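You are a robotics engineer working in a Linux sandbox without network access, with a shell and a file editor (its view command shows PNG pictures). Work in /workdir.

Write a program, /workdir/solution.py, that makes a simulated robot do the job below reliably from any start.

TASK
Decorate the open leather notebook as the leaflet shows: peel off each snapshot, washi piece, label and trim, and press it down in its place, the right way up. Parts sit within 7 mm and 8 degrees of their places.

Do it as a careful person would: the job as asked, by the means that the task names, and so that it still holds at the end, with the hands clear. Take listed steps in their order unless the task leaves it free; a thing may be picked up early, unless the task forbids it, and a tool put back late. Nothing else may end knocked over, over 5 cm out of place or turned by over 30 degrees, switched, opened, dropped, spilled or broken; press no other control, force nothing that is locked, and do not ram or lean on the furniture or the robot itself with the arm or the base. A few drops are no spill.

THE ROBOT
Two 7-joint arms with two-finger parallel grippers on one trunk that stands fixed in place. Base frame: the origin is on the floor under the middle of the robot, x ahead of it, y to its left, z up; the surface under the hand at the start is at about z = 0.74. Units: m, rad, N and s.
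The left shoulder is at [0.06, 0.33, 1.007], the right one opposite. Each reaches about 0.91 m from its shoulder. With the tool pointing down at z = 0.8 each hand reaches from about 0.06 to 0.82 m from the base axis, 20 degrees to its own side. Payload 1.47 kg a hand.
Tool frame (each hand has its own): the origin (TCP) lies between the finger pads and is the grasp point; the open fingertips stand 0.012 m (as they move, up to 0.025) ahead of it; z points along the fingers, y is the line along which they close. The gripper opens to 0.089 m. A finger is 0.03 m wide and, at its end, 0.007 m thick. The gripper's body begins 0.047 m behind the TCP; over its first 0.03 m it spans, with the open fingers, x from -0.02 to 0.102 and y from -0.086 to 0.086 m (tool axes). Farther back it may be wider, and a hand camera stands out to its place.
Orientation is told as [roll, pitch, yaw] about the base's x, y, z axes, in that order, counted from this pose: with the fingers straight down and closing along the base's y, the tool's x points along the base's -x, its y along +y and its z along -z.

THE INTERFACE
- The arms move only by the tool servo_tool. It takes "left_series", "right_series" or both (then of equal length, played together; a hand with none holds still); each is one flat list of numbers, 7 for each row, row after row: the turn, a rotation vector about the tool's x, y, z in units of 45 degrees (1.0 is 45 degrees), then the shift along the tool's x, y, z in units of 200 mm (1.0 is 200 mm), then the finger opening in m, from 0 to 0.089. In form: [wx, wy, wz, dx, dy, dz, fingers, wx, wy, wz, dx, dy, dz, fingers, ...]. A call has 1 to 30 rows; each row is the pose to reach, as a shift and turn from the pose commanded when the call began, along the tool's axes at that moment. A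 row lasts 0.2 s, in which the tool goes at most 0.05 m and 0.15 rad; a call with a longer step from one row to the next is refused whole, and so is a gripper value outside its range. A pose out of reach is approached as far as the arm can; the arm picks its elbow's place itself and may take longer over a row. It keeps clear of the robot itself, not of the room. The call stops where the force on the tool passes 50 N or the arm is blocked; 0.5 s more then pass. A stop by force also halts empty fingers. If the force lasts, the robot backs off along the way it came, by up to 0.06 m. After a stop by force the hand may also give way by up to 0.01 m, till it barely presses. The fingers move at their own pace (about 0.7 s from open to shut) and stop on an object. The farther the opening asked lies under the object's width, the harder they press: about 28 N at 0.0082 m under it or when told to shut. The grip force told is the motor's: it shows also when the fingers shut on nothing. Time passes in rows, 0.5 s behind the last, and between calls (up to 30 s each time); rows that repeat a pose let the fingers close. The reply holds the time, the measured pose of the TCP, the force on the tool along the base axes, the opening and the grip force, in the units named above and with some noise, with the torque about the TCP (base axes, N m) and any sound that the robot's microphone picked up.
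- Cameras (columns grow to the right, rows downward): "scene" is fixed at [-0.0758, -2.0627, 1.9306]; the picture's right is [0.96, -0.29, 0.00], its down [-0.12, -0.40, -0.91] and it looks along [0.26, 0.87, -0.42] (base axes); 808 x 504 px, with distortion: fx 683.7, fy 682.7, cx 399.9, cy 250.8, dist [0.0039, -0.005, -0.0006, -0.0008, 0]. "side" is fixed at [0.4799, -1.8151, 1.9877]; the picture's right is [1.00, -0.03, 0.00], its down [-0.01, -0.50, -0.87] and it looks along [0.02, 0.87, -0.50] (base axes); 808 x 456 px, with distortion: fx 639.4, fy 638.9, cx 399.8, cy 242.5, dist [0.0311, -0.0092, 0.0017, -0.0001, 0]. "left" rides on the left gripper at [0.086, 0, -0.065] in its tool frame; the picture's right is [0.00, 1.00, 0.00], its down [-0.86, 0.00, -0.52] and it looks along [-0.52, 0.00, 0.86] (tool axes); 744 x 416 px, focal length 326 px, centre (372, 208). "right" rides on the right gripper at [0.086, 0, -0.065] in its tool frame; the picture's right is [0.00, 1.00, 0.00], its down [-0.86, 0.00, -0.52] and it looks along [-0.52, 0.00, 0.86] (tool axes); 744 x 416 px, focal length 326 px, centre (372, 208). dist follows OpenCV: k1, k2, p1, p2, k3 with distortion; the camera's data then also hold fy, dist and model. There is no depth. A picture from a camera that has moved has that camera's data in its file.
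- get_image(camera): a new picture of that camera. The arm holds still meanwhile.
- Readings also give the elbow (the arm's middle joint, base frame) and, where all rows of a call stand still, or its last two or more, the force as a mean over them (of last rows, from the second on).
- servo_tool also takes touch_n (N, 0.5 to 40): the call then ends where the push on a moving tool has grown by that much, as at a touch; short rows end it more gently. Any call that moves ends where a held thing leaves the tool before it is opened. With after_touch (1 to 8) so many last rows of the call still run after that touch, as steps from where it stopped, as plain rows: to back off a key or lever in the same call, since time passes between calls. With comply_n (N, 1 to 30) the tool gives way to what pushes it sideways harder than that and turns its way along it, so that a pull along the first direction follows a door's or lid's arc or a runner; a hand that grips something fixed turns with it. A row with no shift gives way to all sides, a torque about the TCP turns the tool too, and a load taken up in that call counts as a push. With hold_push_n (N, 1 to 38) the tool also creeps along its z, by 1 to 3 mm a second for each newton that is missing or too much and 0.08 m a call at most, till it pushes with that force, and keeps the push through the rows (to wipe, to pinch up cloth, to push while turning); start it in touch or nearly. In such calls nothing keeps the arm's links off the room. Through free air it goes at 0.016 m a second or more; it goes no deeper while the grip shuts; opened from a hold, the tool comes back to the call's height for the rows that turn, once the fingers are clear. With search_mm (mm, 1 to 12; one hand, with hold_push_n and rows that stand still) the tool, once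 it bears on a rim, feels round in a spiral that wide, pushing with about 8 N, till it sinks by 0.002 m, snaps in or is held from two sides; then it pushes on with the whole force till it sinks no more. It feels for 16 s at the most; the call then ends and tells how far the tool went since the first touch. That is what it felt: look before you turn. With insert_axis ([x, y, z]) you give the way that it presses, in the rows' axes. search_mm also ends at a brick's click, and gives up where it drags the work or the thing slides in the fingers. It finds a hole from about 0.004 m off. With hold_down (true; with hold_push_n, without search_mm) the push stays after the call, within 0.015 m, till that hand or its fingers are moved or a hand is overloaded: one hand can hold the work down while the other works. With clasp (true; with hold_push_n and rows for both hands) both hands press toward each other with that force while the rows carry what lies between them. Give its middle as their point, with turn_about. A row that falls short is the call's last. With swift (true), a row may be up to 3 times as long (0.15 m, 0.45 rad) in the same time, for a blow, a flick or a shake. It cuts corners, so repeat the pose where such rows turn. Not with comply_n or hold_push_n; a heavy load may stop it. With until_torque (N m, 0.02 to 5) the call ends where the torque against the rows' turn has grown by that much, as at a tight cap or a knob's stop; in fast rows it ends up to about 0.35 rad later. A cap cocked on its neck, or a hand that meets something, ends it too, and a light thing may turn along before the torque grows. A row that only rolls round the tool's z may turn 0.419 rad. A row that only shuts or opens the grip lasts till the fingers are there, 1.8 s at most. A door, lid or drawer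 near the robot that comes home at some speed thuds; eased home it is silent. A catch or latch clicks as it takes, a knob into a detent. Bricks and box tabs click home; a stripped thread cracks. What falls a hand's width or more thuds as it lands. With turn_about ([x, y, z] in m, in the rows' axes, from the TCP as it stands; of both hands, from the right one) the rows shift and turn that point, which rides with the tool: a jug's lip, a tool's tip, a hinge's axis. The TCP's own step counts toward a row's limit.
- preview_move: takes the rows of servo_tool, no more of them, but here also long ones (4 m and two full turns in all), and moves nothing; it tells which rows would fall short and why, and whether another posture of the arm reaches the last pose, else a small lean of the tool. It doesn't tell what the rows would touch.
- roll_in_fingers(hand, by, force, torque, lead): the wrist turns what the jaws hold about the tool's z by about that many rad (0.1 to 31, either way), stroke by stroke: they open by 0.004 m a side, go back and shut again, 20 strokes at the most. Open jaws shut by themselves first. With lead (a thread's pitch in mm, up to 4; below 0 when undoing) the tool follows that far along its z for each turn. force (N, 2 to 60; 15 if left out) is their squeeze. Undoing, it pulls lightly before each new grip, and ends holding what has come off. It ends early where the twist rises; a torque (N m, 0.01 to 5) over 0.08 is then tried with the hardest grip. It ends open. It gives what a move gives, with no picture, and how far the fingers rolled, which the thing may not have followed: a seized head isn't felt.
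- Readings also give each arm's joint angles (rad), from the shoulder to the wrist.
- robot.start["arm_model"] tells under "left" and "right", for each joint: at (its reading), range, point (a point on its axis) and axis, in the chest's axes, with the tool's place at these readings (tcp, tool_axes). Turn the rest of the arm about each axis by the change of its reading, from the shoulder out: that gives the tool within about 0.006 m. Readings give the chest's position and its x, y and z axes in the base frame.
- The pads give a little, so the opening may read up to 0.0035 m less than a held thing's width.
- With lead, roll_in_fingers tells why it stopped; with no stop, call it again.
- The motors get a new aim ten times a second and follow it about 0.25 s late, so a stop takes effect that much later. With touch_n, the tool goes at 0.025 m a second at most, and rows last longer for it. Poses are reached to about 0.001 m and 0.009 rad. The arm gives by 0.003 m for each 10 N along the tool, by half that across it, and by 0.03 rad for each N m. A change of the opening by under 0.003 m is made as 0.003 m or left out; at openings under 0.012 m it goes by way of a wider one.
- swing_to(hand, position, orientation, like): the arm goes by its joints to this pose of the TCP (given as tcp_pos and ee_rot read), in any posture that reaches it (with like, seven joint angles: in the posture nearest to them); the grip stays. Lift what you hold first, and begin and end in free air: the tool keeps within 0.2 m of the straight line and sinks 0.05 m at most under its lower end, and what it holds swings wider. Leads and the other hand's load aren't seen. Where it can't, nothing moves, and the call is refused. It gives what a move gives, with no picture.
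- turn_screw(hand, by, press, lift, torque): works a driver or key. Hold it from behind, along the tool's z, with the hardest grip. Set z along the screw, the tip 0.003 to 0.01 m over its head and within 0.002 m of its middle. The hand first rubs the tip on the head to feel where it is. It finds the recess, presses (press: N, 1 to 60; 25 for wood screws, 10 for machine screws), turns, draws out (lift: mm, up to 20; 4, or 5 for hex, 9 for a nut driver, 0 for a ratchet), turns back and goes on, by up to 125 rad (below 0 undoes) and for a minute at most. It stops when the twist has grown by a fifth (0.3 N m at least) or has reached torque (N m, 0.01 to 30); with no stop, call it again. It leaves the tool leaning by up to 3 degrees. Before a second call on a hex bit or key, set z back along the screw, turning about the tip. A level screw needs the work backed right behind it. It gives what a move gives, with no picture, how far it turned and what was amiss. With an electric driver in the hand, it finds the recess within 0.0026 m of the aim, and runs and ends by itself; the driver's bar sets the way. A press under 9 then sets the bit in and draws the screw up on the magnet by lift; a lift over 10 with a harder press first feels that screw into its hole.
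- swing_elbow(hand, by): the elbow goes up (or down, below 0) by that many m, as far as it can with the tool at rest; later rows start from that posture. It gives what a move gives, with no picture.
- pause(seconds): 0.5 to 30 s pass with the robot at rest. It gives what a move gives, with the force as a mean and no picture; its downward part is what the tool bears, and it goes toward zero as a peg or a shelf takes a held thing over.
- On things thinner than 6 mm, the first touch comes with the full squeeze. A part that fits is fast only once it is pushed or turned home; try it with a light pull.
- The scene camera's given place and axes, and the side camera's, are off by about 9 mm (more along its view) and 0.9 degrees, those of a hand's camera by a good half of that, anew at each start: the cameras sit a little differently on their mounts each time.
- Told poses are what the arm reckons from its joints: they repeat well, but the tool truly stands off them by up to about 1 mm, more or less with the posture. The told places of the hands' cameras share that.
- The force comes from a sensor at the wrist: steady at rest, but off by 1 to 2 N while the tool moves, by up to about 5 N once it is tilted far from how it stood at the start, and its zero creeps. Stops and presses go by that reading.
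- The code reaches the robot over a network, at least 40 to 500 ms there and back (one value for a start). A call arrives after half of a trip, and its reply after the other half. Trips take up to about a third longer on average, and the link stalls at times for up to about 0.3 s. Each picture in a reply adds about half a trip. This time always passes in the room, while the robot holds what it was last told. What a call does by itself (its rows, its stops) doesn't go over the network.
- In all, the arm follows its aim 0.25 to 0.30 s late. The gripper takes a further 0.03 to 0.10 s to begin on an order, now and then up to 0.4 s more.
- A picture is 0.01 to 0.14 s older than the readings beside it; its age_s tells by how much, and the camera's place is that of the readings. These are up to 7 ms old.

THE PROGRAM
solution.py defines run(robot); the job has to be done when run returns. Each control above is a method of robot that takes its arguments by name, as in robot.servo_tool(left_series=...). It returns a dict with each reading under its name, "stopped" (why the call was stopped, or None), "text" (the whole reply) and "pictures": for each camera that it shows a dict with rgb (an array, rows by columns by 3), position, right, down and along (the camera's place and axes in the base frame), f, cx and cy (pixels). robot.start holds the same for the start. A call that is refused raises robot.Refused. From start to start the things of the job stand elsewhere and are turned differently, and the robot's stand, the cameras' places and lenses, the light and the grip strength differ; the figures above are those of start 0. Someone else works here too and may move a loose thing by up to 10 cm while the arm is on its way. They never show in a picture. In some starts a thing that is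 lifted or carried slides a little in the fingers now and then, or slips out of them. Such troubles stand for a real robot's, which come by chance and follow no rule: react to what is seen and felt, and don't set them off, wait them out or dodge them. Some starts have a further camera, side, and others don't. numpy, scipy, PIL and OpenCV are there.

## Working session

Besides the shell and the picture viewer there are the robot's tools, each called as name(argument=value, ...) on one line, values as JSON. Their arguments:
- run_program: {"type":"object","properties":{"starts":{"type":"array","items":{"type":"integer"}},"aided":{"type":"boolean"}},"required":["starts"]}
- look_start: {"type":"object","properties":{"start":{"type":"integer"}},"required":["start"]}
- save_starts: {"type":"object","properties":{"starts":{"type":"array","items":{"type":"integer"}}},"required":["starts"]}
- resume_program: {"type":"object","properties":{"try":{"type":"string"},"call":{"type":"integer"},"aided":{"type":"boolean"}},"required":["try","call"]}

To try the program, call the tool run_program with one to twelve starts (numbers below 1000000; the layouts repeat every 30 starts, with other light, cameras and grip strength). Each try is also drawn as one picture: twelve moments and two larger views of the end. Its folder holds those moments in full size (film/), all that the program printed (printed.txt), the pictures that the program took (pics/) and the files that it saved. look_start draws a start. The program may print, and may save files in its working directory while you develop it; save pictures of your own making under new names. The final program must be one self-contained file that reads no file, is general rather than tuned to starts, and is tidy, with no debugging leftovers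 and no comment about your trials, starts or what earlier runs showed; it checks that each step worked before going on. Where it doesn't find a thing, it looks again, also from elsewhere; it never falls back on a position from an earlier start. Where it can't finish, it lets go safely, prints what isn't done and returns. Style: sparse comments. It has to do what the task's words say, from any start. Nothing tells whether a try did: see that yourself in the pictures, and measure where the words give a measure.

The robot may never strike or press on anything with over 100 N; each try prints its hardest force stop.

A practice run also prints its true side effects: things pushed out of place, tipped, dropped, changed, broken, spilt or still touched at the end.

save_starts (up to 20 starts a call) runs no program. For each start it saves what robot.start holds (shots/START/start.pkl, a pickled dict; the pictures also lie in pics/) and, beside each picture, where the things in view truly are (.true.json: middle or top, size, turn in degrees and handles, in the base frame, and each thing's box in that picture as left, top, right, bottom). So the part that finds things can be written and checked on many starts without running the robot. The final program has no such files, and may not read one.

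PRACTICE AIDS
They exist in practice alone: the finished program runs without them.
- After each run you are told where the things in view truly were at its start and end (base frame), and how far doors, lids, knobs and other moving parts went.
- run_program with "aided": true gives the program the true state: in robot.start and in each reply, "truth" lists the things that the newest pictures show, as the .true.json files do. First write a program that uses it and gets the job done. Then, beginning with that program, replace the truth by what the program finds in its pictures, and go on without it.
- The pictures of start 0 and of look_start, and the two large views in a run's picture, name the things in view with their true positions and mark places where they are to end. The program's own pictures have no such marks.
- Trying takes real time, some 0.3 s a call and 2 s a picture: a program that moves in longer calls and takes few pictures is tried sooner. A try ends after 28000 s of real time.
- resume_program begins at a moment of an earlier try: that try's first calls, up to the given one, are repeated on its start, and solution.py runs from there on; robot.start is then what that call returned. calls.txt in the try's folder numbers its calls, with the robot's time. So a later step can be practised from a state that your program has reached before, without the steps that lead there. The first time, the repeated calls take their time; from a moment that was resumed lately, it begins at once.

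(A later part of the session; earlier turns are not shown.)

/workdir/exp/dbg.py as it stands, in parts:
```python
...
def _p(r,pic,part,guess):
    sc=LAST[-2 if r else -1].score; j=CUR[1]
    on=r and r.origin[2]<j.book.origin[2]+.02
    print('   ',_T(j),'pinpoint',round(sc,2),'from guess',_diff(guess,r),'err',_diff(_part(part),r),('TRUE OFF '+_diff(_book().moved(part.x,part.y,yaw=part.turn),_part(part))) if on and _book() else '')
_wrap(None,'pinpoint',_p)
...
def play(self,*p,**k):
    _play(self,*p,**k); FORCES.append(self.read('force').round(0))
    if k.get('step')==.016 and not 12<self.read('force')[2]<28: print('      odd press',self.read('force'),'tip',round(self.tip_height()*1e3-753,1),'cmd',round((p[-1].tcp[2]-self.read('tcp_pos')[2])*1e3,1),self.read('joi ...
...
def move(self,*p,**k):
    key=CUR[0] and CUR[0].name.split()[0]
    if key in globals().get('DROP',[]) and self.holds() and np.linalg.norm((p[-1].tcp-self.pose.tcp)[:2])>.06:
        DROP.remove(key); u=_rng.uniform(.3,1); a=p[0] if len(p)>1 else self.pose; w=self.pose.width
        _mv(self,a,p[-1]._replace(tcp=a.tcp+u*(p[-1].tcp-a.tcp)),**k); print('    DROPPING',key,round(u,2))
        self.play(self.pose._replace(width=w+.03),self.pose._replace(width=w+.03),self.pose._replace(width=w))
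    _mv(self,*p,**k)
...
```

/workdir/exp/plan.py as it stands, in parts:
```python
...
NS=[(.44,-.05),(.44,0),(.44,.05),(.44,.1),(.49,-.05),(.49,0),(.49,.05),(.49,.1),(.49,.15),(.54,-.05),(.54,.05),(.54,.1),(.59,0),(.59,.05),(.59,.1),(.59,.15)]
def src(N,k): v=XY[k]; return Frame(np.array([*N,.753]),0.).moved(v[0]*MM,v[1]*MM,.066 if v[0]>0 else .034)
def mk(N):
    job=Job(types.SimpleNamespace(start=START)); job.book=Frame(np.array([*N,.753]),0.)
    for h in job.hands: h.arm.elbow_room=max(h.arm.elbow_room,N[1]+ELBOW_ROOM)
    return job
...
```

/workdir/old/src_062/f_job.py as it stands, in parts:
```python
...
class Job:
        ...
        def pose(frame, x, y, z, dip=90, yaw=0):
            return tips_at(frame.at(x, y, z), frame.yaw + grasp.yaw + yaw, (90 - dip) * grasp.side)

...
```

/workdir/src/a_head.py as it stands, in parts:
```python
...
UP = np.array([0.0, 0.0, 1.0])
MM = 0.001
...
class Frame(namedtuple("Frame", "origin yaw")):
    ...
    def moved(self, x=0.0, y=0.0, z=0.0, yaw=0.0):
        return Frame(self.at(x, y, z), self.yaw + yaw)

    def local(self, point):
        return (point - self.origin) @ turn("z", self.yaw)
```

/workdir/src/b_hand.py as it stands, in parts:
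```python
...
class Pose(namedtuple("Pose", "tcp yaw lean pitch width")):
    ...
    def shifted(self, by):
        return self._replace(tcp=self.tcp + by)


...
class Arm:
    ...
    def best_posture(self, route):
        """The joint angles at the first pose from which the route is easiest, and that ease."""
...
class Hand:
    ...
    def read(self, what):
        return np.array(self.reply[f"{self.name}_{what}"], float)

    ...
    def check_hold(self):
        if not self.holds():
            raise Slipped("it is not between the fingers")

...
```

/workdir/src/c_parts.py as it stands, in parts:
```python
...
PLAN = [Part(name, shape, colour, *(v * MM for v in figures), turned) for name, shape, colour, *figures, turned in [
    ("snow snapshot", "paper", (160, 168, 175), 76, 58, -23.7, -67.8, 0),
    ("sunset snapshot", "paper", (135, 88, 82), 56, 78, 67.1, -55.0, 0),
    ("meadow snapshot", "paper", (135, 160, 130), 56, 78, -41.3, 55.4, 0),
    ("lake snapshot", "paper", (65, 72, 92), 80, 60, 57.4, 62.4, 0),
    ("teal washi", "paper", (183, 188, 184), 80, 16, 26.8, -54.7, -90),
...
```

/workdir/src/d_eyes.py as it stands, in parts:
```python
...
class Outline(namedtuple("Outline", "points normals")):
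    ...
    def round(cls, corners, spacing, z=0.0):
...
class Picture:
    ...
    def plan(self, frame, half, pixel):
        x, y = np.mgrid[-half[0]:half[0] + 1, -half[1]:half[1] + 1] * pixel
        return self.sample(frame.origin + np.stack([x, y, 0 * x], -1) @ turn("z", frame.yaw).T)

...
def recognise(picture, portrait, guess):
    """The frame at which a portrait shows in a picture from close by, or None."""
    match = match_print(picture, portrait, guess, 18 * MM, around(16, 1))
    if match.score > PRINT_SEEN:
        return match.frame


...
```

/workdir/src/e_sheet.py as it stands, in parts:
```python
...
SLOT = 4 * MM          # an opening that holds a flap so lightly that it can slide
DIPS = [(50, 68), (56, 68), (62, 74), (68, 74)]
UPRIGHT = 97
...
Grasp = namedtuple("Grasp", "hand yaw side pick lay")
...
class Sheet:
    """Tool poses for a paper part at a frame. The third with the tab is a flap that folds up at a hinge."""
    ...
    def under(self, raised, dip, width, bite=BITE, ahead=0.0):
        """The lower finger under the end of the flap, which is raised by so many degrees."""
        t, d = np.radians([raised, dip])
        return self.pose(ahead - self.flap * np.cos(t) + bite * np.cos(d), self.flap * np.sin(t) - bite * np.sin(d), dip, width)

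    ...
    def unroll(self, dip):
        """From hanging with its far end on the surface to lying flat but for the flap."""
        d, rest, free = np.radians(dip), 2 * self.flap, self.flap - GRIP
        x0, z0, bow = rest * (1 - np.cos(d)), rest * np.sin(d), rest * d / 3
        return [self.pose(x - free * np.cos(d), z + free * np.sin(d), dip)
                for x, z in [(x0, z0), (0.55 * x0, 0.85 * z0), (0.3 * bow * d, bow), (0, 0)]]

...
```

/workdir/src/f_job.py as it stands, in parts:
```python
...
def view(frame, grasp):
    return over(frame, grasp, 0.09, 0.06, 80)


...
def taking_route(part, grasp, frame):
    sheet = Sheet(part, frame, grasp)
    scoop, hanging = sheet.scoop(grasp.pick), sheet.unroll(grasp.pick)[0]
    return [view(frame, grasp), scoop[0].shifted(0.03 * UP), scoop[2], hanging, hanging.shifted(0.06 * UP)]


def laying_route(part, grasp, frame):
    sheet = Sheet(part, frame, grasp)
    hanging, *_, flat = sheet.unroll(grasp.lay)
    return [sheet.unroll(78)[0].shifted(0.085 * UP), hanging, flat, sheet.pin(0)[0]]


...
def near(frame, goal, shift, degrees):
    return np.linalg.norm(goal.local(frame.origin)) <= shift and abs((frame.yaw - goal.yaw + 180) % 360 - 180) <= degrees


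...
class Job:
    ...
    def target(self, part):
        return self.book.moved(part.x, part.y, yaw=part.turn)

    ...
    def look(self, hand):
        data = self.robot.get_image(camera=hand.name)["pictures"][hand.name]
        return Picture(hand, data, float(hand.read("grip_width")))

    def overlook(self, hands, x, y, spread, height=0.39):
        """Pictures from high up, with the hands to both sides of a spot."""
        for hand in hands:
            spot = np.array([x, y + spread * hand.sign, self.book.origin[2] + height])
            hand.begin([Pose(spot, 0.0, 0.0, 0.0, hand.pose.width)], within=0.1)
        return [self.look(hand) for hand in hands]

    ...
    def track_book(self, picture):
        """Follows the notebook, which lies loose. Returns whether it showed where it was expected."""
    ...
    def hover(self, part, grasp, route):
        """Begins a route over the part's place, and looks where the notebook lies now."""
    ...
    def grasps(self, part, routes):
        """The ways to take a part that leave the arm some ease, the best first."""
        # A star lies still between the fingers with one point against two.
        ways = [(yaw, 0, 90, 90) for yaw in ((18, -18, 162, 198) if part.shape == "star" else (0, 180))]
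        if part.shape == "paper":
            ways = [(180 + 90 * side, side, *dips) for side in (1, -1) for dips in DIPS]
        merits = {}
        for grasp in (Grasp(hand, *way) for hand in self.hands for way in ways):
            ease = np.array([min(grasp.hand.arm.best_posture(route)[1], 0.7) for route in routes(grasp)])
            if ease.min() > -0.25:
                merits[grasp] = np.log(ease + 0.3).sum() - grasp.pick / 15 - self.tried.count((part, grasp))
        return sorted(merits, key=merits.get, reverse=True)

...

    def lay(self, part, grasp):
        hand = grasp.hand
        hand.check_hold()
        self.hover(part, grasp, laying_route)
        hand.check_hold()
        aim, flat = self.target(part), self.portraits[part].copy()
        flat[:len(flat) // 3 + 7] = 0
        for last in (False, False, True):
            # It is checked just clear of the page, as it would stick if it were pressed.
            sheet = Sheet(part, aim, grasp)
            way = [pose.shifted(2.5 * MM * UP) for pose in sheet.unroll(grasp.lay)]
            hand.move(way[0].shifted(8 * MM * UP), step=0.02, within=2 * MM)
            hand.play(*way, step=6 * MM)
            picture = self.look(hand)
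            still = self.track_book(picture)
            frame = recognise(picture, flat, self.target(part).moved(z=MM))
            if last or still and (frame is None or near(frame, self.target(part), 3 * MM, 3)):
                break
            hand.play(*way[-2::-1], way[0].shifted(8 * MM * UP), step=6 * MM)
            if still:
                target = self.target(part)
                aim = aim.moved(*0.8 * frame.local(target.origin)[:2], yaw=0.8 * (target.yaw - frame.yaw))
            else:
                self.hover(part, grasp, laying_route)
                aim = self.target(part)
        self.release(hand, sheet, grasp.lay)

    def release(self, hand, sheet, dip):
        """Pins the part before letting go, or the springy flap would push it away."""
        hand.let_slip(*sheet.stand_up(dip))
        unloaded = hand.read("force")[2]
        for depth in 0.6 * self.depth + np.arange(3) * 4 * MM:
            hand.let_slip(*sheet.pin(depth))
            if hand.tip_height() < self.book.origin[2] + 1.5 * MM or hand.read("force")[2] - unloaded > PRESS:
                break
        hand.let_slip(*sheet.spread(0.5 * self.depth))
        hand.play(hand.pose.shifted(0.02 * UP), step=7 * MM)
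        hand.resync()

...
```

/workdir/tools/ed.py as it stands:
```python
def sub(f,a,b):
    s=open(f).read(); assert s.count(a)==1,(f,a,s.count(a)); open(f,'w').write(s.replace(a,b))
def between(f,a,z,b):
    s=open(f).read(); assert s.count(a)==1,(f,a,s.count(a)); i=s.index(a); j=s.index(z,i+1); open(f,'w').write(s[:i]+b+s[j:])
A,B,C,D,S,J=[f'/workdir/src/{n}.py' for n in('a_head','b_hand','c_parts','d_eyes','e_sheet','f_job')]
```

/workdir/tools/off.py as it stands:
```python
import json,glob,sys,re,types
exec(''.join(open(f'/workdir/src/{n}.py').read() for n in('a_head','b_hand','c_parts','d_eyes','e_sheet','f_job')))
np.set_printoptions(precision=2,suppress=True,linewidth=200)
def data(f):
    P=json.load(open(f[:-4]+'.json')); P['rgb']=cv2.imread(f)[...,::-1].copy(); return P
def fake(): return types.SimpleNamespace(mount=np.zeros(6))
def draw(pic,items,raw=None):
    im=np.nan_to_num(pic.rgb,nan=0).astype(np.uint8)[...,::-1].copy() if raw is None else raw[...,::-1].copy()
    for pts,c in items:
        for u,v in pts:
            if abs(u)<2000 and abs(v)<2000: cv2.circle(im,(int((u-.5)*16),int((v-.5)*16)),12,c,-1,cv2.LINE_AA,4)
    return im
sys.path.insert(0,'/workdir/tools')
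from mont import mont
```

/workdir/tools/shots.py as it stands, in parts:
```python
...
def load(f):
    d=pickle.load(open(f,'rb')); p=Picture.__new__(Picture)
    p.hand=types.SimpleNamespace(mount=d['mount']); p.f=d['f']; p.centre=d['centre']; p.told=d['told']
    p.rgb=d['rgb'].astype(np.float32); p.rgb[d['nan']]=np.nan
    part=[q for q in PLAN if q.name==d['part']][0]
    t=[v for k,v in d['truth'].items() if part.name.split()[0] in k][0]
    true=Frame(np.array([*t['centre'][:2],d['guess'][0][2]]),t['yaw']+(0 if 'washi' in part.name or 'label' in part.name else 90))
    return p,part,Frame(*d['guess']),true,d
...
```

resume_program(try="069_start31", call=85, aided=true)

```text
start 31: the program ran to its end; ended at 190 s after 16 calls; force stops 0; side effects: spread sunset is still touched; picture: runs/072_start31/film.png
truly, at the start (base frame, m): small lake snapshot middle [0.598, 0.397, 0.819], turned -90.0 degrees; small meadow snapshot middle [0.586, 0.292, 0.819], turned -90.0 degrees; small sunset snapshot middle [0.586, -0.092, 0.819], turned -90.0 degrees; small snow snapshot middle [0.596, -0.197, 0.819], turned -90.0 degrees; long beige washi piece middle [0.448, 0.315, 0.787], turned 0.0 degrees; long teal washi piece middle [0.448, 0.265, 0.787], turned 0.0 degrees; long red washi piece middle [0.448, -0.065, 0.787], turned 0.0 degrees; long blue washi piece middle [0.448, -0.115, 0.787], turned 0.0 degrees; yellow caption label middle [0.585, 0.482, 0.819], turned 0.0 degrees; pink caption label middle [0.585, -0.282, 0.819], turned 0.0 degrees; stick-on wax seal middle [0.437, 0.39, 0.79], turned -90.0 degrees; stick-on gold star middle [0.438, 0.46, 0.79], turned -90.0 degrees; stick-on purple heart middle [0.437, -0.19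, 0.79], turned -90.0 degrees; stick-on mint button middle [0.437, -0.26, 0.79], turned -90.0 degrees; sticker project board middle [0.505, 0.1, 0.779], turned -90.0 degrees; open leather notebook middle [0.54, 0.1, 0.75], turned -90.0 degrees
truly, at the end (base frame, m): small lake snapshot middle [0.598, 0.397, 0.819], turned -90.0 degrees; small meadow snapshot middle [0.586, 0.292, 0.819], turned -90.0 degrees; small sunset snapshot middle [0.591, -0.092, 0.828], turned -90.0 degrees; small snow snapshot middle [0.516, 0.032, 0.753], turned -90.0 degrees; long beige washi piece middle [0.448, 0.315, 0.787], turned 0.0 degrees; long teal washi piece middle [0.448, 0.265, 0.787], turned 0.0 degrees; long red washi piece middle [0.448, -0.065, 0.787], turned 0.0 degrees; long blue washi piece middle [0.448, -0.115, 0.787], turned 0.0 degrees; yellow caption label middle [0.585, 0.482, 0.819], turned 0.0 degrees; pink caption label middle [0.585, -0.282, 0.819], turned 0.0 degrees; stick-on wax seal middle [0.437, 0.39, 0.79], turned -90.0 degrees; stick-on gold star middle [0.438, 0.46, 0.79], turned -90.0 degrees; stick-on purple heart middle [0.437, -0.19, 0.79], turned -90.0 degrees; stick-on mint button middle [0.437, -0.26, 0.79], turned -90.0 degrees; open leather notebook middle [0.538, 0.099, 0.75], turned -90.0 degrees; sticker project board middle [0.505, 0.1, 0.779], turned -90.0 degrees
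# rolls in stages
 shut: F [1.1 -1.5 0.7] al 0.1 no 1.3 T [6. 6. -10.] w 0.30 g 24 lag [0.4 0.4 -1.3] at [5.5 -0.7 7.6] yaw -90.0 tilt 0 z [-0.4 16.6]
 up: F [1.4 -1.1 -2.4] al -2.8 no 0.1 T [10. 10. -7.] w 0.30 g 24 lag [0.6 -0.1 1.4] 
 roll3: F [-1. 1. -3.3] al -2.5 no -2.4 T [-24. 16. 57.] w 1.40 g 24 lag [0. 0. 0.] 
 roll-3: F [-0.2 0. -3.2] al -2.7 no -1.7 T [16. 3. -6.] w 0.30 g 24 lag [0. 0. 0.] 
 roll-3: F [-1.2 0.6 -1.1] al -0.4 no -1.6 T [29. 7. -55.] w 1.70 g 24 lag [0. 0. 0.] 
 roll3: F [-2.4 0. -0.7] al 0.5 no -2.5 T [7. 8. -14.] w 0.30 g 24 lag [0. 0. 0.] 
 roll6: F [-2.6 -1.5 -0.4] al 0.9 no -2.5 T [-24. 15. 62.] w 2.40 g 25 lag [0. 0. 0.] 
 roll-6: F [-1.8 0. -0.9] al 0.1 no -2.0 T [6. 19. -6.] w 0.30 g 24 lag [0. 0. 0.] 
 roll-6: F [-2.5 0. -0.6] al 0.6 no -2.5 T [29. 15. -57.] w 2.70 g 25 lag [0. 0. 0.] 
 roll6: F [-1.1 -0.3 -1.3] al -0.6 no -1.6 T [3. 8. -8.] w 0.30 g 24 lag [0. 0. 0.] 
 end: F [-1.1 -0.3 -1.3] al -0.6 no -1.6 T [3. 8. -8.] w 0.30 g 24 lag [0. 0. 0.] at [5.5 -0.7 8.6] yaw -90.0 tilt 0 z [-0.4 16.6]
```

resume_program(try="069_start31", call=85, aided=true)

```text
start 31: the program ran to its end; ended at 187 s after 14 calls; force stops 0; side effects: spread sunset is still touched; picture: runs/073_start31/film.png
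truly, at the start (base frame, m): small lake snapshot middle [0.598, 0.397, 0.819], turned -90.0 degrees; small meadow snapshot middle [0.586, 0.292, 0.819], turned -90.0 degrees; small sunset snapshot middle [0.586, -0.092, 0.819], turned -90.0 degrees; small snow snapshot middle [0.596, -0.197, 0.819], turned -90.0 degrees; long beige washi piece middle [0.448, 0.315, 0.787], turned 0.0 degrees; long teal washi piece middle [0.448, 0.265, 0.787], turned 0.0 degrees; long red washi piece middle [0.448, -0.065, 0.787], turned 0.0 degrees; long blue washi piece middle [0.448, -0.115, 0.787], turned 0.0 degrees; yellow caption label middle [0.585, 0.482, 0.819], turned 0.0 degrees; pink caption label middle [0.585, -0.282, 0.819], turned 0.0 degrees; stick-on wax seal middle [0.437, 0.39, 0.79], turned -90.0 degrees; stick-on gold star middle [0.438, 0.46, 0.79], turned -90.0 degrees; stick-on purple heart middle [0.437, -0.19, 0.79], turned -90.0 degrees; stick-on mint button middle [0.437, -0.26, 0.79], turned -90.0 degrees; sticker project board middle [0.505, 0.1, 0.779], turned -90.0 degrees; open leather notebook middle [0.54, 0.1, 0.75], turned -90.0 degrees
truly, at the end (base frame, m): small lake snapshot middle [0.598, 0.397, 0.819], turned -90.0 degrees; small meadow snapshot middle [0.586, 0.292, 0.819], turned -90.0 degrees; small sunset snapshot middle [0.591, -0.092, 0.828], turned -90.0 degrees; small snow snapshot middle [0.516, 0.032, 0.753], turned -90.0 degrees; long beige washi piece middle [0.448, 0.315, 0.787], turned 0.0 degrees; long teal washi piece middle [0.448, 0.265, 0.787], turned 0.0 degrees; long red washi piece middle [0.448, -0.065, 0.787], turned 0.0 degrees; long blue washi piece middle [0.448, -0.115, 0.787], turned 0.0 degrees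; yellow caption label middle [0.585, 0.482, 0.819], turned 0.0 degrees; pink caption label middle [0.585, -0.282, 0.819], turned 0.0 degrees; stick-on wax seal middle [0.437, 0.39, 0.79], turned -90.0 degrees; stick-on gold star middle [0.438, 0.46, 0.79], turned -90.0 degrees; stick-on purple heart middle [0.437, -0.19, 0.79], turned -90.0 degrees; stick-on mint button middle [0.437, -0.26, 0.79], turned -90.0 degrees; open leather notebook middle [0.537, 0.099, 0.75], turned -90.0 degrees; sticker project board middle [0.505, 0.1, 0.779], turned -90.0 degrees
# tilt about long axis
 shut: F [1.1 -1.5 0.7] al 0.1 no 1.3 T [6. 6. -10.] w 0.30 g 24 lag [0.4 0.4 -1.3] at [5.5 -0.7 7.6] yaw -90.0 tilt 0 z [-0.4 16.6]
 up: F [1.4 -1.1 -2.4] al -2.8 no 0.1 T [10. 10. -7.] w 0.30 g 24 lag [0.6 -0.1 1.4] 
 tilt3: F [-0.5 -0.8 -3.7] al -3.0 no -2.2 T [-14. 13. 27.] w 0.30 g 23 lag [0. 0. 0.] 
 tilt3: F [-0.5 -1.7 -2.2] al -1.7 no -1.5 T [-25. 3. 52.] w 0.70 g 24 lag [0. 0. 0.] 
 tilt-6: F [-1.2 1.9 -1.2] al -0.5 no -1.6 T [11. 8. -13.] w 0.30 g 24 lag [0. 0. 0.] 
 tilt-3: F [-0.4 2.1 -2.] al -1.6 no -1.3 T [32. 3. -48.] w 0.70 g 24 lag [0. 0. 0.] 
 tilt-3: F [0.1 2. -2.2] al -2.0 no -0.9 T [39. 8. -48.] w 1.70 g 24 lag [0. 0. 0.] 
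 tilt6: F [-0.7 -1.9 -0.5] al -0.1 no -0.9 T [6. 14. -8.] w 0.30 g 24 lag [0. 0. 0.] 
 end: F [-0.7 -1.9 -0.5] al -0.1 no -0.9 T [6. 14. -8.] w 0.30 g 24 lag [0. 0. 0.] at [5.5 -0.7 8.6] yaw -90.0 tilt 0 z [-0.4 16.6]
```

resume_program(try="069_start31", call=85, aided=true)

```text
start 31: the program ran to its end; ended at 191 s after 18 calls; force stops 0; side effects: spread sunset is still touched; picture: runs/074_start31/film.png
truly, at the start (base frame, m): small lake snapshot middle [0.598, 0.397, 0.819], turned -90.0 degrees; small meadow snapshot middle [0.586, 0.292, 0.819], turned -90.0 degrees; small sunset snapshot middle [0.586, -0.092, 0.819], turned -90.0 degrees; small snow snapshot middle [0.596, -0.197, 0.819], turned -90.0 degrees; long beige washi piece middle [0.448, 0.315, 0.787], turned 0.0 degrees; long teal washi piece middle [0.448, 0.265, 0.787], turned 0.0 degrees; long red washi piece middle [0.448, -0.065, 0.787], turned 0.0 degrees; long blue washi piece middle [0.448, -0.115, 0.787], turned 0.0 degrees; yellow caption label middle [0.585, 0.482, 0.819], turned 0.0 degrees; pink caption label middle [0.585, -0.282, 0.819], turned 0.0 degrees; stick-on wax seal middle [0.437, 0.39, 0.79], turned -90.0 degrees; stick-on gold star middle [0.438, 0.46, 0.79], turned -90.0 degrees; stick-on purple heart middle [0.437, -0.19, 0.79], turned -90.0 degrees; stick-on mint button middle [0.437, -0.26, 0.79], turned -90.0 degrees; sticker project board middle [0.505, 0.1, 0.779], turned -90.0 degrees; open leather notebook middle [0.54, 0.1, 0.75], turned -90.0 degrees
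truly, at the end (base frame, m): small lake snapshot middle [0.598, 0.397, 0.819], turned -90.0 degrees; small meadow snapshot middle [0.586, 0.292, 0.819], turned -90.0 degrees; small sunset snapshot middle [0.595, -0.092, 0.829], turned -90.0 degrees; small snow snapshot middle [0.516, 0.032, 0.753], turned -90.0 degrees; long beige washi piece middle [0.448, 0.315, 0.787], turned 0.0 degrees; long teal washi piece middle [0.448, 0.265, 0.787], turned 0.0 degrees; long red washi piece middle [0.448, -0.065, 0.787], turned 0.0 degrees; long blue washi piece middle [0.449, -0.115, 0.787], turned 0.0 degrees; yellow caption label middle [0.585, 0.482, 0.819], turned 0.0 degrees; pink caption label middle [0.586, -0.282, 0.819], turned 0.0 degrees; stick-on wax seal middle [0.437, 0.39, 0.79], turned -90.0 degrees; stick-on gold star middle [0.438, 0.46, 0.79], turned -90.0 degrees; stick-on purple heart middle [0.437, -0.19, 0.79], turned -90.0 degrees; stick-on mint button middle [0.438, -0.26, 0.79], turned -90.0 degrees; open leather notebook middle [0.538, 0.099, 0.75], turned -90.0 degrees; sticker project board middle [0.505, 0.1, 0.779], turned -90.0 degrees
# along normal
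 shut: F [1.3 1.6 -0.2] al -0.8 no 1.1 T [11. 11. -14.] w 0.30 g 24 lag [-0.3 0. -0.3] at [5.5 -0.7 7.6] yaw -90.0 tilt 0 z [-0.4 16.6]
 n0: F [-1.2 -0.3 -1.1] al -0.4 no -1.6 T [6. 23. -14.] w 0.30 g 24 lag [0.4 0.2 0.1] 
 n1: F [-2.8 -0.1 -1.6] al -0.1 no -3.2 T [6. 30. -14.] w 0.30 g 23 lag [1.3 0.2 0.7] 
 n2: F [-4.1 -0.2 -1.5] al 0.6 no -4.3 T [5. 35. -13.] w 0.30 g 24 lag [2. -0. 1.3] 
 n3: F [-6.6 1.1 -1.9] al 1.4 no -6.7 T [10. 41. -10.] w 0.30 g 24 lag [2.7 0.1 1.9] 
 n4: F [-5.4 -0.8 -3.5] al -0.6 no -6.4 T [11. 37. -8.] w 0.30 g 24 lag [3.5 0.2 2.5] 
 n5: F [-7.3 0.8 -3.] al 0.8 no -7.9 T [10. 44. -6.] w 0.30 g 23 lag [4.4 0.6 3.2] at [6.5 -0.7 8.6] yaw -90.0 tilt 0 z [-0.4 16.6]
 roll3: F [-6.9 -0.5 -3.] al 0.5 no -7.5 T [-18. 42. 56.] w 1.40 g 24 lag [0. 0. 0.] 
 roll-3: F [-6.5 -0.4 -4.5] al -1.1 no -7.8 T [12. 41. -1.] w 0.70 g 24 lag [0. 0. 0.] 
 roll-3: F [-5.9 1. -2.5] al 0.5 no -6.4 T [30. 35. -56.] w 1.70 g 24 lag [0. 0. 0.] 
 roll3: F [-3.8 0.2 1.4] al 3.0 no -2.7 T [17. 23. -8.] w 1.40 g 25 lag [0. 0. 0.] 
 end: F [-3.8 0.2 1.4] al 3.0 no -2.7 T [17. 23. -8.] w 1.40 g 25 lag [0. 0. 0.] at [9.5 -0.7 9.6] yaw -90.0 tilt 0 z [-0.4 18.6]
```

```bash
cd /workdir && cat runs/06[0-79]*/printed.txt runs/05[6-9]*/printed.txt | sed 's/  */ /g; s/\[ /[/g; s/ \]/]/g' | awk '/^\[[0-9]+s #[0-9]+\] [a-z]+ (snapshot|washi|label)/{p=$3; d=$0; sub(/.*(left|right) /,"",d); w=""} /wiggle/{w=w "W"} /peel w/{s=$0; sub(/.*\] */,"",s); if (p=="pink"||p=="yellow"|| (w!="" && p!="sunset" && p!="meadow")) print p, substr(d,1,18), w, $5, s}' | sort | head -40; head -30 exp/e21.py | cut -c1-160
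```

```text
pink (-90, 1, 32, 68)  0.3 
pink (-90, 1, 32, 68)  0.3 
pink (-90, 1, 32, 68)  0.4 
pink (-90, 1, 32, 68)  0.4 
pink (-90, 1, 32, 68)  0.4 
pink (-90, 1, 32, 68)  0.5 peel w 0.5 -3,-1,0 -3,0,0 -3,-1,0 -3,-1,0 -3,-1,0 -3,-1,0
pink (-90, 1, 32, 68) [  0.4 1,0,3
pink 270 1 50 68  0.4 
pink 90 -1 56 68  0.4 
snow (-90, 1, 50, 68) W 0.4 -1,-1,3 3,1,-3
yellow (270, 1, 32, 68)  0.4 
yellow (270, 1, 32, 68)  0.4 
yellow (270, 1, 32, 68)  0.5 peel w 0.5 
yellow (270, 1, 32, 68) WWWW 0.4 -2,-1,-7
yellow (270, 1, 32, 68) [  0.4 
yellow 270 1 50 68  0.4 
yellow 270 1 50 68  0.4 
FP=12
def run(robot):
    b=Bot(robot); key='blue'; h='left'
    P=lambda A: from_near(A,180,68,-1,0)
    b.go({'right':[([0.55,-0.2,1.0],rot('z',-45)@R0,0.0),P([0.575,0.017,0.83])]}); b.say('right'); extra(b.r)
    for x in (0.580,0.568,0.556):
        b.go({'right':[P([x,0.017,0.765])]}); extra(b.r)
        b.go({'right':[P([x,0.017,0.745])]},step=0.002,touch_n=1.5); b.say('right','touch')
        p,R=b.cmd['right']
        for k in range(12):
            b.mv('right',p-[0,0,0.001*(k+1)*max(1,FP/10)],R)
            if b.r['right_force'][2]>FP: break
        b.say('right','press'); b.go({'right':[P([x,0.017,0.765])]})
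    b.go({'right':[P([0.6,-0.03,0.86])]})
    p,R=b.cmd[h]
    b.r=robot.pause(seconds=1); snap(b,h,'base',key); tr(b,'notebook')
    for s in np.arange(0.002,0.05,0.002):
        b.mv(h,p+[s*0.4,0,s],R,step=0.002); b.r=robot.pause(seconds=0.5); snap(b,h,'up %.3f'%s,key,round(s*1000)%6==0)
    tr(b,'notebook')
```

```bash
cd /workdir && cat exp/plan4.py; python3 - <<'E'
import pickle,numpy as np
s=pickle.load(open('/workdir/shots/0/start.pkl','rb')); print(np.array(s['arm_model']['left']['range']).round(2).tolist())
E
```

```text
exec(open('/workdir/exp/plan.py').read().split("if __name__")[0])
for N in NS:
    job=mk(N); out=[]
    for p in [PLAN[int(i)] for i in sys.argv[1:]]:
        s=src(N,p.name.split()[0]); T=job.target(p)
        for d,l in DIPS:
            best=[]
            for h in job.hands:
                for side in(1,-1):
                    g=Grasp(h,180+90*side,side,d,l)
                    e=h.arm.best_posture(taking_route(p,g,s))[1]
                    if e>-.25: e=min(e,h.arm.best_posture(laying_route(p,g,T))[1])
                    best.append((e,h.name[0]+str(g.yaw)))
            e,n=max(best); out.append('%s %.1f'%(n,e) if e>-.5 else '--')
        out.append('|')
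    print(N,*['%-9s'%o for o in out],flush=True)
[[-3.05, 3.05], [-2.02, 2.06], [-3.05, 3.05], [-0.05, 3.16], [-3.05, 3.05], [-1.66, 3.11], [-3.05, 3.05]]
```

```bash
cd /workdir && cat exp/plan.py | head -30; cat > exp/plan6.py <<'E'
exec(open('/workdir/exp/plan.py').read().split("if __name__")[0])
np.set_printoptions(precision=2,suppress=True,linewidth=200)
for N in NS:
    job=mk(N)
    for p in PLAN[1:3]:
        s=src(N,p.name.split()[0]); T=job.target(p); out=[]
        for d in (44,50,56):
            best=[]
            for h in job.hands:
                for side in(1,-1):
                    g=Grasp(h,180+90*side,side,d,68); sh=Sheet(p,s,g)
                    q,e=h.arm.best_posture([sh.under(d,d,0.).shifted(.005*UP)])
                    e2=h.arm.best_posture(taking_route(p,g,s))[1] if e>-.5 else -9
                    best.append((e,e2,h.name[0]+str(g.yaw),q))
            e,e2,n,q=max(best,key=lambda b:b[0]); out.append('%d: %s %.2f (%.2f)'%(d,n,e,e2))
            if d==50: qq=q;ee=e
        if ee<.4: print(N,p.name[:6],*out,qq,flush=True)
E
python3 exp/plan6.py
```

```text
exec(open('/workdir/tools/off.py').read())
import pickle,time
START=pickle.load(open('/workdir/shots/0/start.pkl','rb'))
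XY=dict(lake=(58,297),meadow=(46,192),sunset=(46,-192),snow=(56,-297),yellow=(45,382),pink=(45,-382),beige=(-92,215),teal=(-92,165),red=(-92,-165),blue=(-92,-215),wax=(-103,290),gold=(-102,360),purple=(-103,-290),mint=(-103,-360))
NS=[(.44,-.05),(.44,0),(.44,.05),(.44,.1),(.49,-.05),(.49,0),(.49,.05),(.49,.1),(.49,.15),(.54,-.05),(.54,.05),(.54,.1),(.59,0),(.59,.05),(.59,.1),(.59,.15)]
def src(N,k): v=XY[k]; return Frame(np.array([*N,.753]),0.).moved(v[0]*MM,v[1]*MM,.066 if v[0]>0 else .034)
def mk(N):
    job=Job(types.SimpleNamespace(start=START)); job.book=Frame(np.array([*N,.753]),0.)
    for h in job.hands: h.arm.elbow_room=max(h.arm.elbow_room,N[1]+ELBOW_ROOM)
    return job
if __name__=='__main__':
  for N in [NS[int(i)] for i in sys.argv[1:]] or NS:
    job=mk(N); out=[]; t=time.time()
    for p in PLAN:
        s=src(N,p.name.split()[0]); T=job.target(p)
        routes=lambda g:[taking_route(p,g,s),laying_route(p,g,T),pressing_route(p,g,T)]
        gs=job.grasps(p,routes)
        out.append(p.name[:2]+':'+('NONE' if not gs else f'{gs[0].hand.name[0].upper()}{gs[0].yaw}/{gs[0].pick}'.replace('/90','')+'(%.1f)'%min(gs[0].hand.arm.best_posture(r)[1] for r in routes(gs[0]))))
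    print(N,*out,round(time.time()-t),flush=True)
```

```bash
cd /workdir && cat > exp/plan6.py <<'E'
exec(open('/workdir/exp/plan.py').read().split("if __name__")[0])
np.set_printoptions(precision=2,suppress=True,linewidth=200)
for N in NS:
    job=mk(N)
    for p in PLAN[1:3]:
        s=src(N,p.name.split()[0]); T=job.target(p); out=[]; top=-9
        for h in job.hands:
            for side in(1,-1):
                g=Grasp(h,180+90*side,side,50,68); sh=Sheet(p,s,g)
                q,e=h.arm.best_posture([sh.under(50,50,0.).shifted(.005*UP)])
                if e>-.4:
                    e2=h.arm.best_posture(taking_route(p,g,s))[1]; e3=h.arm.best_posture(laying_route(p,g,T))[1]; top=max(top,min(e2,e3))
                    g62=Grasp(h,g.yaw,side,62,74); r=taking_route(p,g62,s); e4=h.arm.best_posture(r[:3]+[sh.under(62,62,0.),sh.under(50,50,0.).shifted(.005*UP)]+r[3:])[1]; e5=h.arm.best_posture(laying_route(p,g62,T))[1]
                    out.append('%s%d st %.1f tk %.1f lay %.1f |62>50 %.1f lay74 %.1f;'%(h.name[0],g.yaw,e,e2,e3,e4,e5))
        if top<.4: print(N,p.name[:6],*out,flush=True)
E
python3 exp/plan6.py
```

```text
(0.44, 0.1) meadow l270 st 0.8 tk -0.1 lay 0.2 |62>50 -0.0 lay74 0.3; l90 st 0.6 tk -0.1 lay 0.1 |62>50 -0.0 lay74 0.3; r270 st 1.0 tk -10.5 lay 1.0 |62>50 -10.5 lay74 1.0; r90 st 1.0 tk -10.5 lay 1.0 |62>50 -10.5 lay74 1.0;
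(0.49, -0.05) sunset l270 st 1.0 tk -2.9 lay 1.0 |62>50 -2.9 lay74 1.0; l90 st 1.0 tk -2.9 lay 1.0 |62>50 -2.9 lay74 1.0; r270 st 1.0 tk 0.2 lay 1.0 |62>50 -11.5 lay74 1.0; r90 st 0.9 tk 0.2 lay 1.0 |62>50 -13.2 lay74 1.0;
(0.49, 0.05) meadow l270 st 0.9 tk 0.2 lay 0.1 |62>50 -14.5 lay74 0.6; l90 st 0.7 tk 0.2 lay 0.4 |62>50 -11.4 lay74 0.6; r270 st 1.0 tk -2.8 lay 1.0 |62>50 -2.8 lay74 1.0; r90 st 1.0 tk -4.1 lay 1.0 |62>50 -4.1 lay74 1.0;
(0.49, 0.1) meadow l270 st 0.9 tk 0.3 lay -3.2 |62>50 -14.7 lay74 0.5; l90 st 0.8 tk 0.3 lay -0.1 |62>50 -14.7 lay74 0.5; r270 st 0.9 tk -23.1 lay 1.0 |62>50 -23.1 lay74 1.0; r90 st 0.9 tk -22.9 lay 1.0 |62>50 -22.9 lay74 1.0;
(0.49, 0.15) meadow l270 st 0.9 tk 0.3 lay -1.6 |62>50 -2.6 lay74 0.4; l90 st 0.9 tk 0.3 lay 0.1 |62>50 -2.6 lay74 0.4;
(0.54, -0.05) sunset l270 st 1.0 tk -18.9 lay 0.4 |62>50 -19.3 lay74 0.3; l90 st 1.0 tk -18.2 lay 0.4 |62>50 -18.6 lay74 0.3; r270 st 1.0 tk -7.7 lay 1.0 |62>50 0.3 lay74 1.0; r90 st 1.0 tk -8.4 lay 1.0 |62>50 0.4 lay74 1.0;
(0.54, 0.05) meadow l270 st 1.0 tk -8.2 lay 0.8 |62>50 0.4 lay74 0.9; l90 st 0.9 tk -7.6 lay 0.6 |62>50 0.3 lay74 0.9; r270 st 1.0 tk -18.6 lay 1.0 |62>50 -18.6 lay74 1.0; r90 st 1.0 tk -18.8 lay 1.0 |62>50 -19.3 lay74 1.0;
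(0.54, 0.1) meadow l270 st 1.0 tk -6.4 lay 0.5 |62>50 0.2 lay74 0.7; l90 st 0.8 tk -10.8 lay 0.5 |62>50 0.2 lay74 0.7; r270 st 0.6 tk -36.2 lay 1.0 |62>50 -36.2 lay74 1.0; r90 st 0.6 tk -31.8 lay 1.0 |62>50 -31.8 lay74 1.0;
(0.59, 0.1) meadow l270 st 1.0 tk 0.3 lay 0.8 |62>50 0.5 lay74 1.0; l90 st 0.8 tk 0.3 lay 0.8 |62>50 0.5 lay74 1.0;
(0.59, 0.15) meadow l270 st 1.0 tk 0.2 lay 0.7 |62>50 0.4 lay74 0.8; l90 st 0.9 tk 0.2 lay 0.6 |62>50 0.4 lay74 0.8;
```

```bash
cd /workdir && cat > exp/plan7.py <<'E'
exec(open('/workdir/exp/plan.py').read().split("if __name__")[0])
np.set_printoptions(precision=1,suppress=True,linewidth=200)
def route(part,grasp,frame):
    sheet = Sheet(part, frame, grasp)
    scoop, hanging = sheet.scoop(grasp.pick), sheet.unroll(grasp.pick)[0]
    return [scoop[0].shifted(0.10 * UP), scoop[0], scoop[2], hanging, hanging.shifted(0.06 * UP)]
for N in NS:
    job=mk(N); out=[]
    for p in [PLAN[int(i)] for i in sys.argv[1:]]:
        s=src(N,p.name.split()[0]); T=job.target(p)
        lay={(h,side):max(h.arm.best_posture(laying_route(p,Grasp(h,180+90*side,side,50,l),T))[1] for l in (68,74)) for h in job.hands for side in (1,-1)}
        for d in (38,44,50,56):
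            best=[(-9,'')]
            for (h,side),e2 in lay.items():
                if e2>-.25:
                    g=Grasp(h,180+90*side,side,d,68)
                    best.append((min(e2,h.arm.best_posture(route(p,g,s))[1]),h.name[0]+str(g.yaw)))
            e,n=max(best); out.append('%s %.1f'%(n[:1],e) if e>-.5 else '--')
        out.append('|')
    print('%-14s'%str(N),*['%-6s'%o if o!='|' else o for o in out],flush=True)
E
(python3 exp/plan7.py 0 1 > /tmp/p7a.txt &  python3 exp/plan7.py 2 3 > /tmp/p7b.txt; wait); paste /tmp/p7a.txt <(cut -c15- /tmp/p7b.txt)
```

```text
(0.44, -0.05)  l 0.5  r 0.3  r 0.3  r 0.4  | l 1.0  l 1.0  l 1.0  l 1.0  |	 r 1.0  r 1.0  r 1.0  r 1.0  | r 1.0  r 1.0  r 1.0  r 1.0  |
(0.44, 0)      l 1.0  l 1.0  l 0.9  l 0.7  | l 1.0  l 1.0  l 1.0  l 1.0  |	 r 1.0  r 1.0  r 1.0  r 1.0  | r 1.0  r 1.0  r 0.9  r 0.7  |
(0.44, 0.05)   l 1.0  l 1.0  l 1.0  l 1.0  | l 1.0  l 1.0  l 1.0  l 1.0  |	 r 1.0  r 1.0  r 1.0  r 1.0  | r 0.5  l 0.2  l 0.3  l 0.4  |
(0.44, 0.1)    l 0.8  l 0.8  l 0.8  l 0.8  | l 1.0  l 1.0  l 1.0  r 1.0  |	 r 1.0  r 1.0  r 1.0  r 0.8  | l 0.4  l 0.2  l 0.4  l 0.5  |
(0.49, -0.05)  r 0.5  r 0.5  r 0.5  r 0.5  | l 1.0  l 1.0  l 1.0  l 1.0  |	 r 1.0  r 1.0  r 1.0  r 1.0  | r 1.0  r 1.0  r 1.0  l 1.0  |
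(0.49, 0)      l 1.0  l 0.8  r 0.7  r 0.9  | l 1.0  l 1.0  l 1.0  r 1.0  |	 r 1.0  r 1.0  r 1.0  r 1.0  | r 1.0  r 0.8  l 0.7  l 0.9  |
(0.49, 0.05)   l 1.0  l 1.0  l 1.0  l 1.0  | l 1.0  r 1.0  r 1.0  r 1.0  |	 r 1.0  r 1.0  r 1.0  r 1.0  | l 0.6  l 0.5  l 0.7  l 0.9  |
(0.49, 0.1)    l 1.0  l 1.0  l 1.0  r 1.0  | r 1.0  r 1.0  l 1.0  r 1.0  |	 r 1.0  r 0.9  r 0.8  l 0.5  | l 0.5  l 0.6  l 0.8  l 0.9  |
(0.49, 0.15)   r 0.9  r 1.0  r 1.0  r 1.0  | r 1.0  r 1.0  r 1.0  r 1.0  |	 l 0.4  l 0.4  l 0.4  l 0.4  | l 0.7  l 0.7  l 0.8  l 0.8  |
(0.54, -0.05)  r 0.9  r 0.9  r 0.9  r 0.9  | r 1.0  r 1.0  r 1.0  r 1.0  |	 r 1.0  r 1.0  r 1.0  r 1.0  | r 1.0  r 1.0  l 1.0  l 1.0  |
(0.54, 0.05)   l 1.0  r 1.0  r 1.0  r 1.0  | r 1.0  r 1.0  r 1.0  r 1.0  |	 r 1.0  r 1.0  r 1.0  l 0.9  | l 0.9  l 1.0  l 1.0  l 1.0  |
(0.54, 0.1)    r 1.0  r 1.0  r 1.0  r 1.0  | l 1.0  l 1.0  l 1.0  l 1.0  |	 r 0.8  l 0.7  l 0.7  l 0.7  | l 1.0  l 1.0  l 1.0  l 1.0  |
(0.59, 0)      r 1.0  r 1.0  r 1.0  r 1.0  | r 1.0  r 1.0  r 1.0  r 1.0  |	 r 1.0  r 1.0  r 1.0  l 1.0  | l 1.0  l 1.0  l 1.0  l 1.0  |
(0.59, 0.05)   r 1.0  r 1.0  r 1.0  r 1.0  | r 0.7  r 0.7  r 0.7  r 0.7  |	 r 1.0  l 1.0  l 1.0  l 1.0  | l 1.0  l 1.0  l 1.0  l 1.0  |
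(0.59, 0.1)    r 1.0  r 1.0  r 1.0  r 1.0  | l 0.9  l 0.9  l 0.9  l 0.9  |	 l 1.0  l 1.0  l 1.0  l 1.0  | l 1.0  l 1.0  l 1.0  l 1.0  |
(0.59, 0.15)   r 1.0  r 1.0  r 1.0  r 1.0  | l 1.0  l 1.0  l 1.0  l 1.0  |	 l 0.8  l 0.8  l 0.8  l 0.8  | l 0.8  l 0.9  l 1.0  l 1.0  |
```

```bash
cd /workdir && cat runs/06[1-79]*/printed.txt | sed 's/  */ /g; s/\[ /[/g; s/ \]/]/g' | awk '/^\[[0-9]+s #[0-9]+\] [a-z]+ (snapshot|washi|label)/{p=$3; n=0; f=""} / flat /{s=$0; sub(/.*flat /,"",s); sub(/ [-0-9.]*\] /,"] ",s); f=f s "; "} /lay w/{n=1} /onpage/{ if(n==1){s=$0; sub(/.*onpage /,"",s); gsub(/ -?0\.\] /,"] ",s); print p, "flat", f, "->", s; n=2}}' | sort -s -k1,1 | sed 's/TRUE OFF/T/' | cut -c1-110
```

```text
beige flat [-0. 1.] 0.0;  -> [0.5 1.5] 1.0 T [0.4 1.6] 1.0
beige flat [3.5 -0.1] -2.0; [-0.5 1.] 2.0;  -> [-0.5 1.] 2.0 T [0.3 1.6] 2.0
beige flat [-2. -2.5] -1.0; [0.5 1.] -1.0;  -> [0.5 1.] 1.0 T [1. 1.6] 2.0
beige flat [-0.5 0.5] -1.0;  -> [3. -0.5] 0.0 T [4.3 -0.5] 0.0
blue flat [0.5 1.] -1.0;  -> [3. 0.4] -1.0 T [2.9 0.1] -1.0
blue flat [1.5 -1.] 0.0;  -> [0.5 -1.] 0.0 T [0.9 -0.9] 1.0
blue flat [-3. -0.1] 1.0; [2. -0.] 0.0;  -> [4.5 1.4] -1.0 T [5.2 1.] -1.0
blue flat [1. -1.] 0.0;  -> [-0.5 -1.5] 0.0 T [-0.6 -1.9] -1.0
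blue flat [2.5 -0.5] -1.0; [-0.5 -0.5] 1.0;  -> [-2. -0.5] 1.0 T [-1.8 0.1] 1.0
lake flat [2. -1.] -1.0;  -> [1.5 -1.] -1.0 T [0.8 -1.4] 0.0
lake flat [5. -0.5] 0.0; [-0.5 -1.5] 0.0;  -> [-1. -1.5] 0.0 T [-0.4 -2.4] 0.0
lake flat [1.5 0.5] 0.0;  -> [2. 0.5] -1.0 T [1.7 0.6] -1.0
lake flat [2. 0.5] 0.0;  -> [2. 1.5] 0.0 T [1.6 1.6] 0.0
lake flat [1.5 -1.] 0.0;  -> [2.5 0.] 0.0 T [2.6 -1.4] 0.0
lake flat [2.5 1.] 0.0;  -> [2.5 1.] 0.0 T [2.4 -0.2] 0.0
lake flat [-0.5 -2.] 0.0;  -> [2.5 -2.] 0.0 T [2.7 -2.4] 0.0
lake flat [3. -0.5] 0.0; [0.5 0.5] 0.0;  -> [2. -0.5] 0.0 T [2.7 -1.4] 0.0
meadow flat [1.5 -1.] 0.0;  -> [0.5 -0.5] 0.0 T [1.3 -1.4] 0.0
meadow flat [0.5 -0.] 0.0;  -> [0. 0.5] 0.0 T [0.2 0.1] 0.0
meadow flat [2.5 -1.5] 0.0; [-3. -0.5] 0.0; [-3. 0.] 0.0;  -> [-4. -0.] 0.0 T [-3.6 -0.7] 0.0
meadow flat [1.5 -2.5] 0.0; [1.5 -2.5] 0.0; [1.5 -2.5] 0.0;  -> [0.5 -2.5] 0.0 T [0.3 -3.4] 0.0
pink flat [0.5 0.5] 3.0;  -> [-0. 1.5] 1.0 T [1.1 2.6] 1.0
pink flat [3.4 3.6] 2.0; [0.5 0.5] 2.0;  -> [-2.5 -0.9] -2.0 T [-1.6 -4.2] -2.0
pink flat [-1. 0.] -1.0;  -> [-1.5 0.] 0.0 T [-2.4 1.] 0.0
red flat [1.5 1.] -1.0;  -> [1. 1.] 0.0 T [1.2 1.5] 0.0
red flat [-0. -0.5] -1.0;  -> [-3.5 -1.] 0.0 T [-4. -0.5] -1.0
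red flat [0. -2.] 0.0;  -> [-0.5 -2.] 0.0 T [-1. -0.5] 0.0
red flat [0. -1.] 0.0;  -> [0. -0.5] 1.0 T [-0.3 0.5] 0.0
red flat [-0.5 -0.5] 0.0;  -> [-1. -0.] 0.0 T [-2. 0.5] 0.0
snow flat [0.5 -0.5] 1.0;  -> [1. 0.5] 0.0 T [0.7 1.8] 0.0
snow flat [1.5 -1.] 0.0;  -> [6. 3.] 0.0 T [5.4 3.4] 0.0
snow flat [5.1 -1.1] 4.0; [-2. -0.4] -3.0;  -> [-1.5 0.1] -3.0 T [-1.3 -0.2] -4.0
snow flat [1.5 -2.] 0.0; [1. 0.5] 1.0;  -> [2. 1.] 0.0 T [1.7 1.8] 0.0
snow flat [-1. 2.] -1.0;  -> [0.5 -2.] 0.0 T [-0.3 -2.2] 0.0
snow flat [1.5 -0.] 0.0;  -> [1. -0.5] 0.0 T [0.7 -0.2] 0.0
snow flat [-0. 0.5] 0.0;  -> [1.5 0.5] 0.0 T [2.7 0.8] 0.0
snow flat [1. 1.] 0.0;  -> [1.5 0.5] 0.0 T [1.7 0.8] 0.0
snow flat [0.5 -1.5] -1.0;  -> [1. -0.5] -1.0 T [1.7 -0.2] 0.0
snow flat [1. -2.5] 0.0;  -> [4.5 -0.5] 0.0 T [4.7 0.8] 0.0
sunset flat [2. -0.5] 0.0;  -> [1. -0.5] 0.0 T [-0.1 -1.] 0.0
sunset flat [1.5 0.] 1.0;  -> [1.5 -1.] 0.0 T [0.9 -2.] 0.0
sunset flat [1.5 -1.] 0.0;  -> [0.5 -2.] 0.0 T [0.9 -1.] 0.0
sunset flat [4. -2.4] 1.0; [4. -2.4] 1.0; [4. -2.4] 1.0;  -> [2. -2.5] 1.0 T [2. -2.6] 0.0
sunset flat [4. -0.] 0.0; [0. 0.] 0.0;  -> [2.5 -0.5] 0.0 T [2.9 -1.] 0.0
teal flat NONE;  -> [-1. 0.5] 1.0 T [-3.2 1.1] 1.0
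teal flat NONE;  -> [1. -0.5] 0.0 T [1.8 -0.8] 0.0
teal flat [-3. -0.6] 1.0; [-1. 0.5] 0.0;  -> [-2. -0.9] -2.0 T [-1. -1.] -2.0
teal flat [-0.5 -0.5] 0.0;  -> [1. -0.5] -1.0 T [-0.2 -0.7] 0.0
teal flat [-2.8 -5.1] 2.0; [-1.8 -5.1] 2.0; [-0.5 -0.5] -2.0;  -> [0. 0.] -2.0 T [1.3 0.2] -2.0
yellow flat [1. -0.] -1.0;  -> [1.5 -0.] 0.0 T [1.2 0.6] 0.0
yellow flat [1.5 -1.5] -1.0;  -> [1.5 -2.] 1.0 T [2.2 -1.9] 1.0
yellow flat NONE;  -> [17.9 4.8] 1.0 T [-302.6 160.7 66.] 97.0
yellow flat [-2.5 0.] -1.0;  -> [-1. -0.5] 0.0 T [-0.4 0.1] 0.0
yellow flat [-0.1 -2.5] -3.0;  -> [1. -2.] 0.0 T [0.7 -0.6] 0.0
```

```bash
cd /workdir && mkdir -p old/src_069 && cp src/*.py old/src_069/ && python3 - <<'E'
exec(open('tools/ed.py').read())
sub(S if 'DIPS' in open(S).read() else C,"DIPS = [(50, 68), (56, 68), (62, 74), (68, 74)]","DIPS = [(44, 68), (44, 74), (50, 68), (50, 74)]")
sub(J,"return [view(frame, grasp), scoop[0].shifted(0.03 * UP), scoop[2], hanging, hanging.shifted(0.06 * UP)]",
      "return [scoop[0].shifted(0.085 * UP), scoop[2], hanging, hanging.shifted(0.06 * UP)]")
sub(J,"- grasp.pick / 15 - self.tried","- (grasp.pick + grasp.lay) / 50 - self.tried")
sub(J,"""        for hand in hands:
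            spot = np.array([x, y + spread""","""        for hand in sorted(hands, key=lambda hand: hand.pose.tcp[1] * hand.sign):
            spot = np.array([x, y + spread""")
between(J,"    def lay(self, part, grasp):","    def release(",'''    def lay(self, part, grasp):
        hand = grasp.hand
        hand.check_hold()
        self.hover(part, grasp, laying_route)
        hand.check_hold()
        aim, flat = self.target(part), self.portraits[part].copy()
        flat[:len(flat) // 3 + 7] = 0
        for last in (False, False, True):
            # It is checked with its hinge clear of the page, as it would stick if it were pressed.
            sheet = Sheet(part, aim.moved(-MM), grasp)
            way = [pose.shifted(5 * MM * UP) for pose in sheet.unroll(grasp.lay)]
            hand.move(way[0].shifted(6 * MM * UP), step=0.02, within=2 * MM)
            unloaded = hand.read("force")[2]
            hand.play(*way, step=6 * MM)
            picture = self.look(hand)
            still = self.track_book(picture)
            frame = recognise(picture, flat, self.target(part).moved(z=2.5 * MM))
            if last or still and (frame is None or near(frame, self.target(part), 3.5 * MM, 3.5)):
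                break
            hand.play(hand.pose.shifted(4 * MM * UP))
            if hand.read("force")[2] < unloaded - 2.5:
                break
            hand.play(*way[-2::-1], way[0].shifted(6 * MM * UP), step=6 * MM)
            if still:
                target = self.target(part)
                aim = aim.moved(*0.8 * frame.local(target.origin)[:2], yaw=0.6 * (target.yaw - frame.yaw))
            else:
                self.hover(part, grasp, laying_route)
                aim = self.target(part)
        self.release(hand, sheet, grasp.lay)

''')
sub(J,"return np.linalg.norm(goal.local(frame.origin)) <= shift and","return np.linalg.norm(goal.local(frame.origin)[:2]) <= shift and")
E
grep -n "near(\|well_placed(" src/f_job.py
```

```text
47:def near(frame, goal, shift, degrees):
51:def well_placed(part, frame, goal):
53:    return near(frame, goal, 6 * MM, 7) if part.shape == "paper" else near(frame, goal, 3 * MM, 4.5)
266:            if last or still and (frame is None or near(frame, self.target(part), 3.5 * MM, 3.5)):
296:            if not well_placed(part, guess, home):
355:        if not well_placed(part, frame, goal):
384:            if not well_placed(part, frame, self.target(part)):
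388:        return near(self.inspect(part, grasp), self.target(part), 7 * MM, 8)
```

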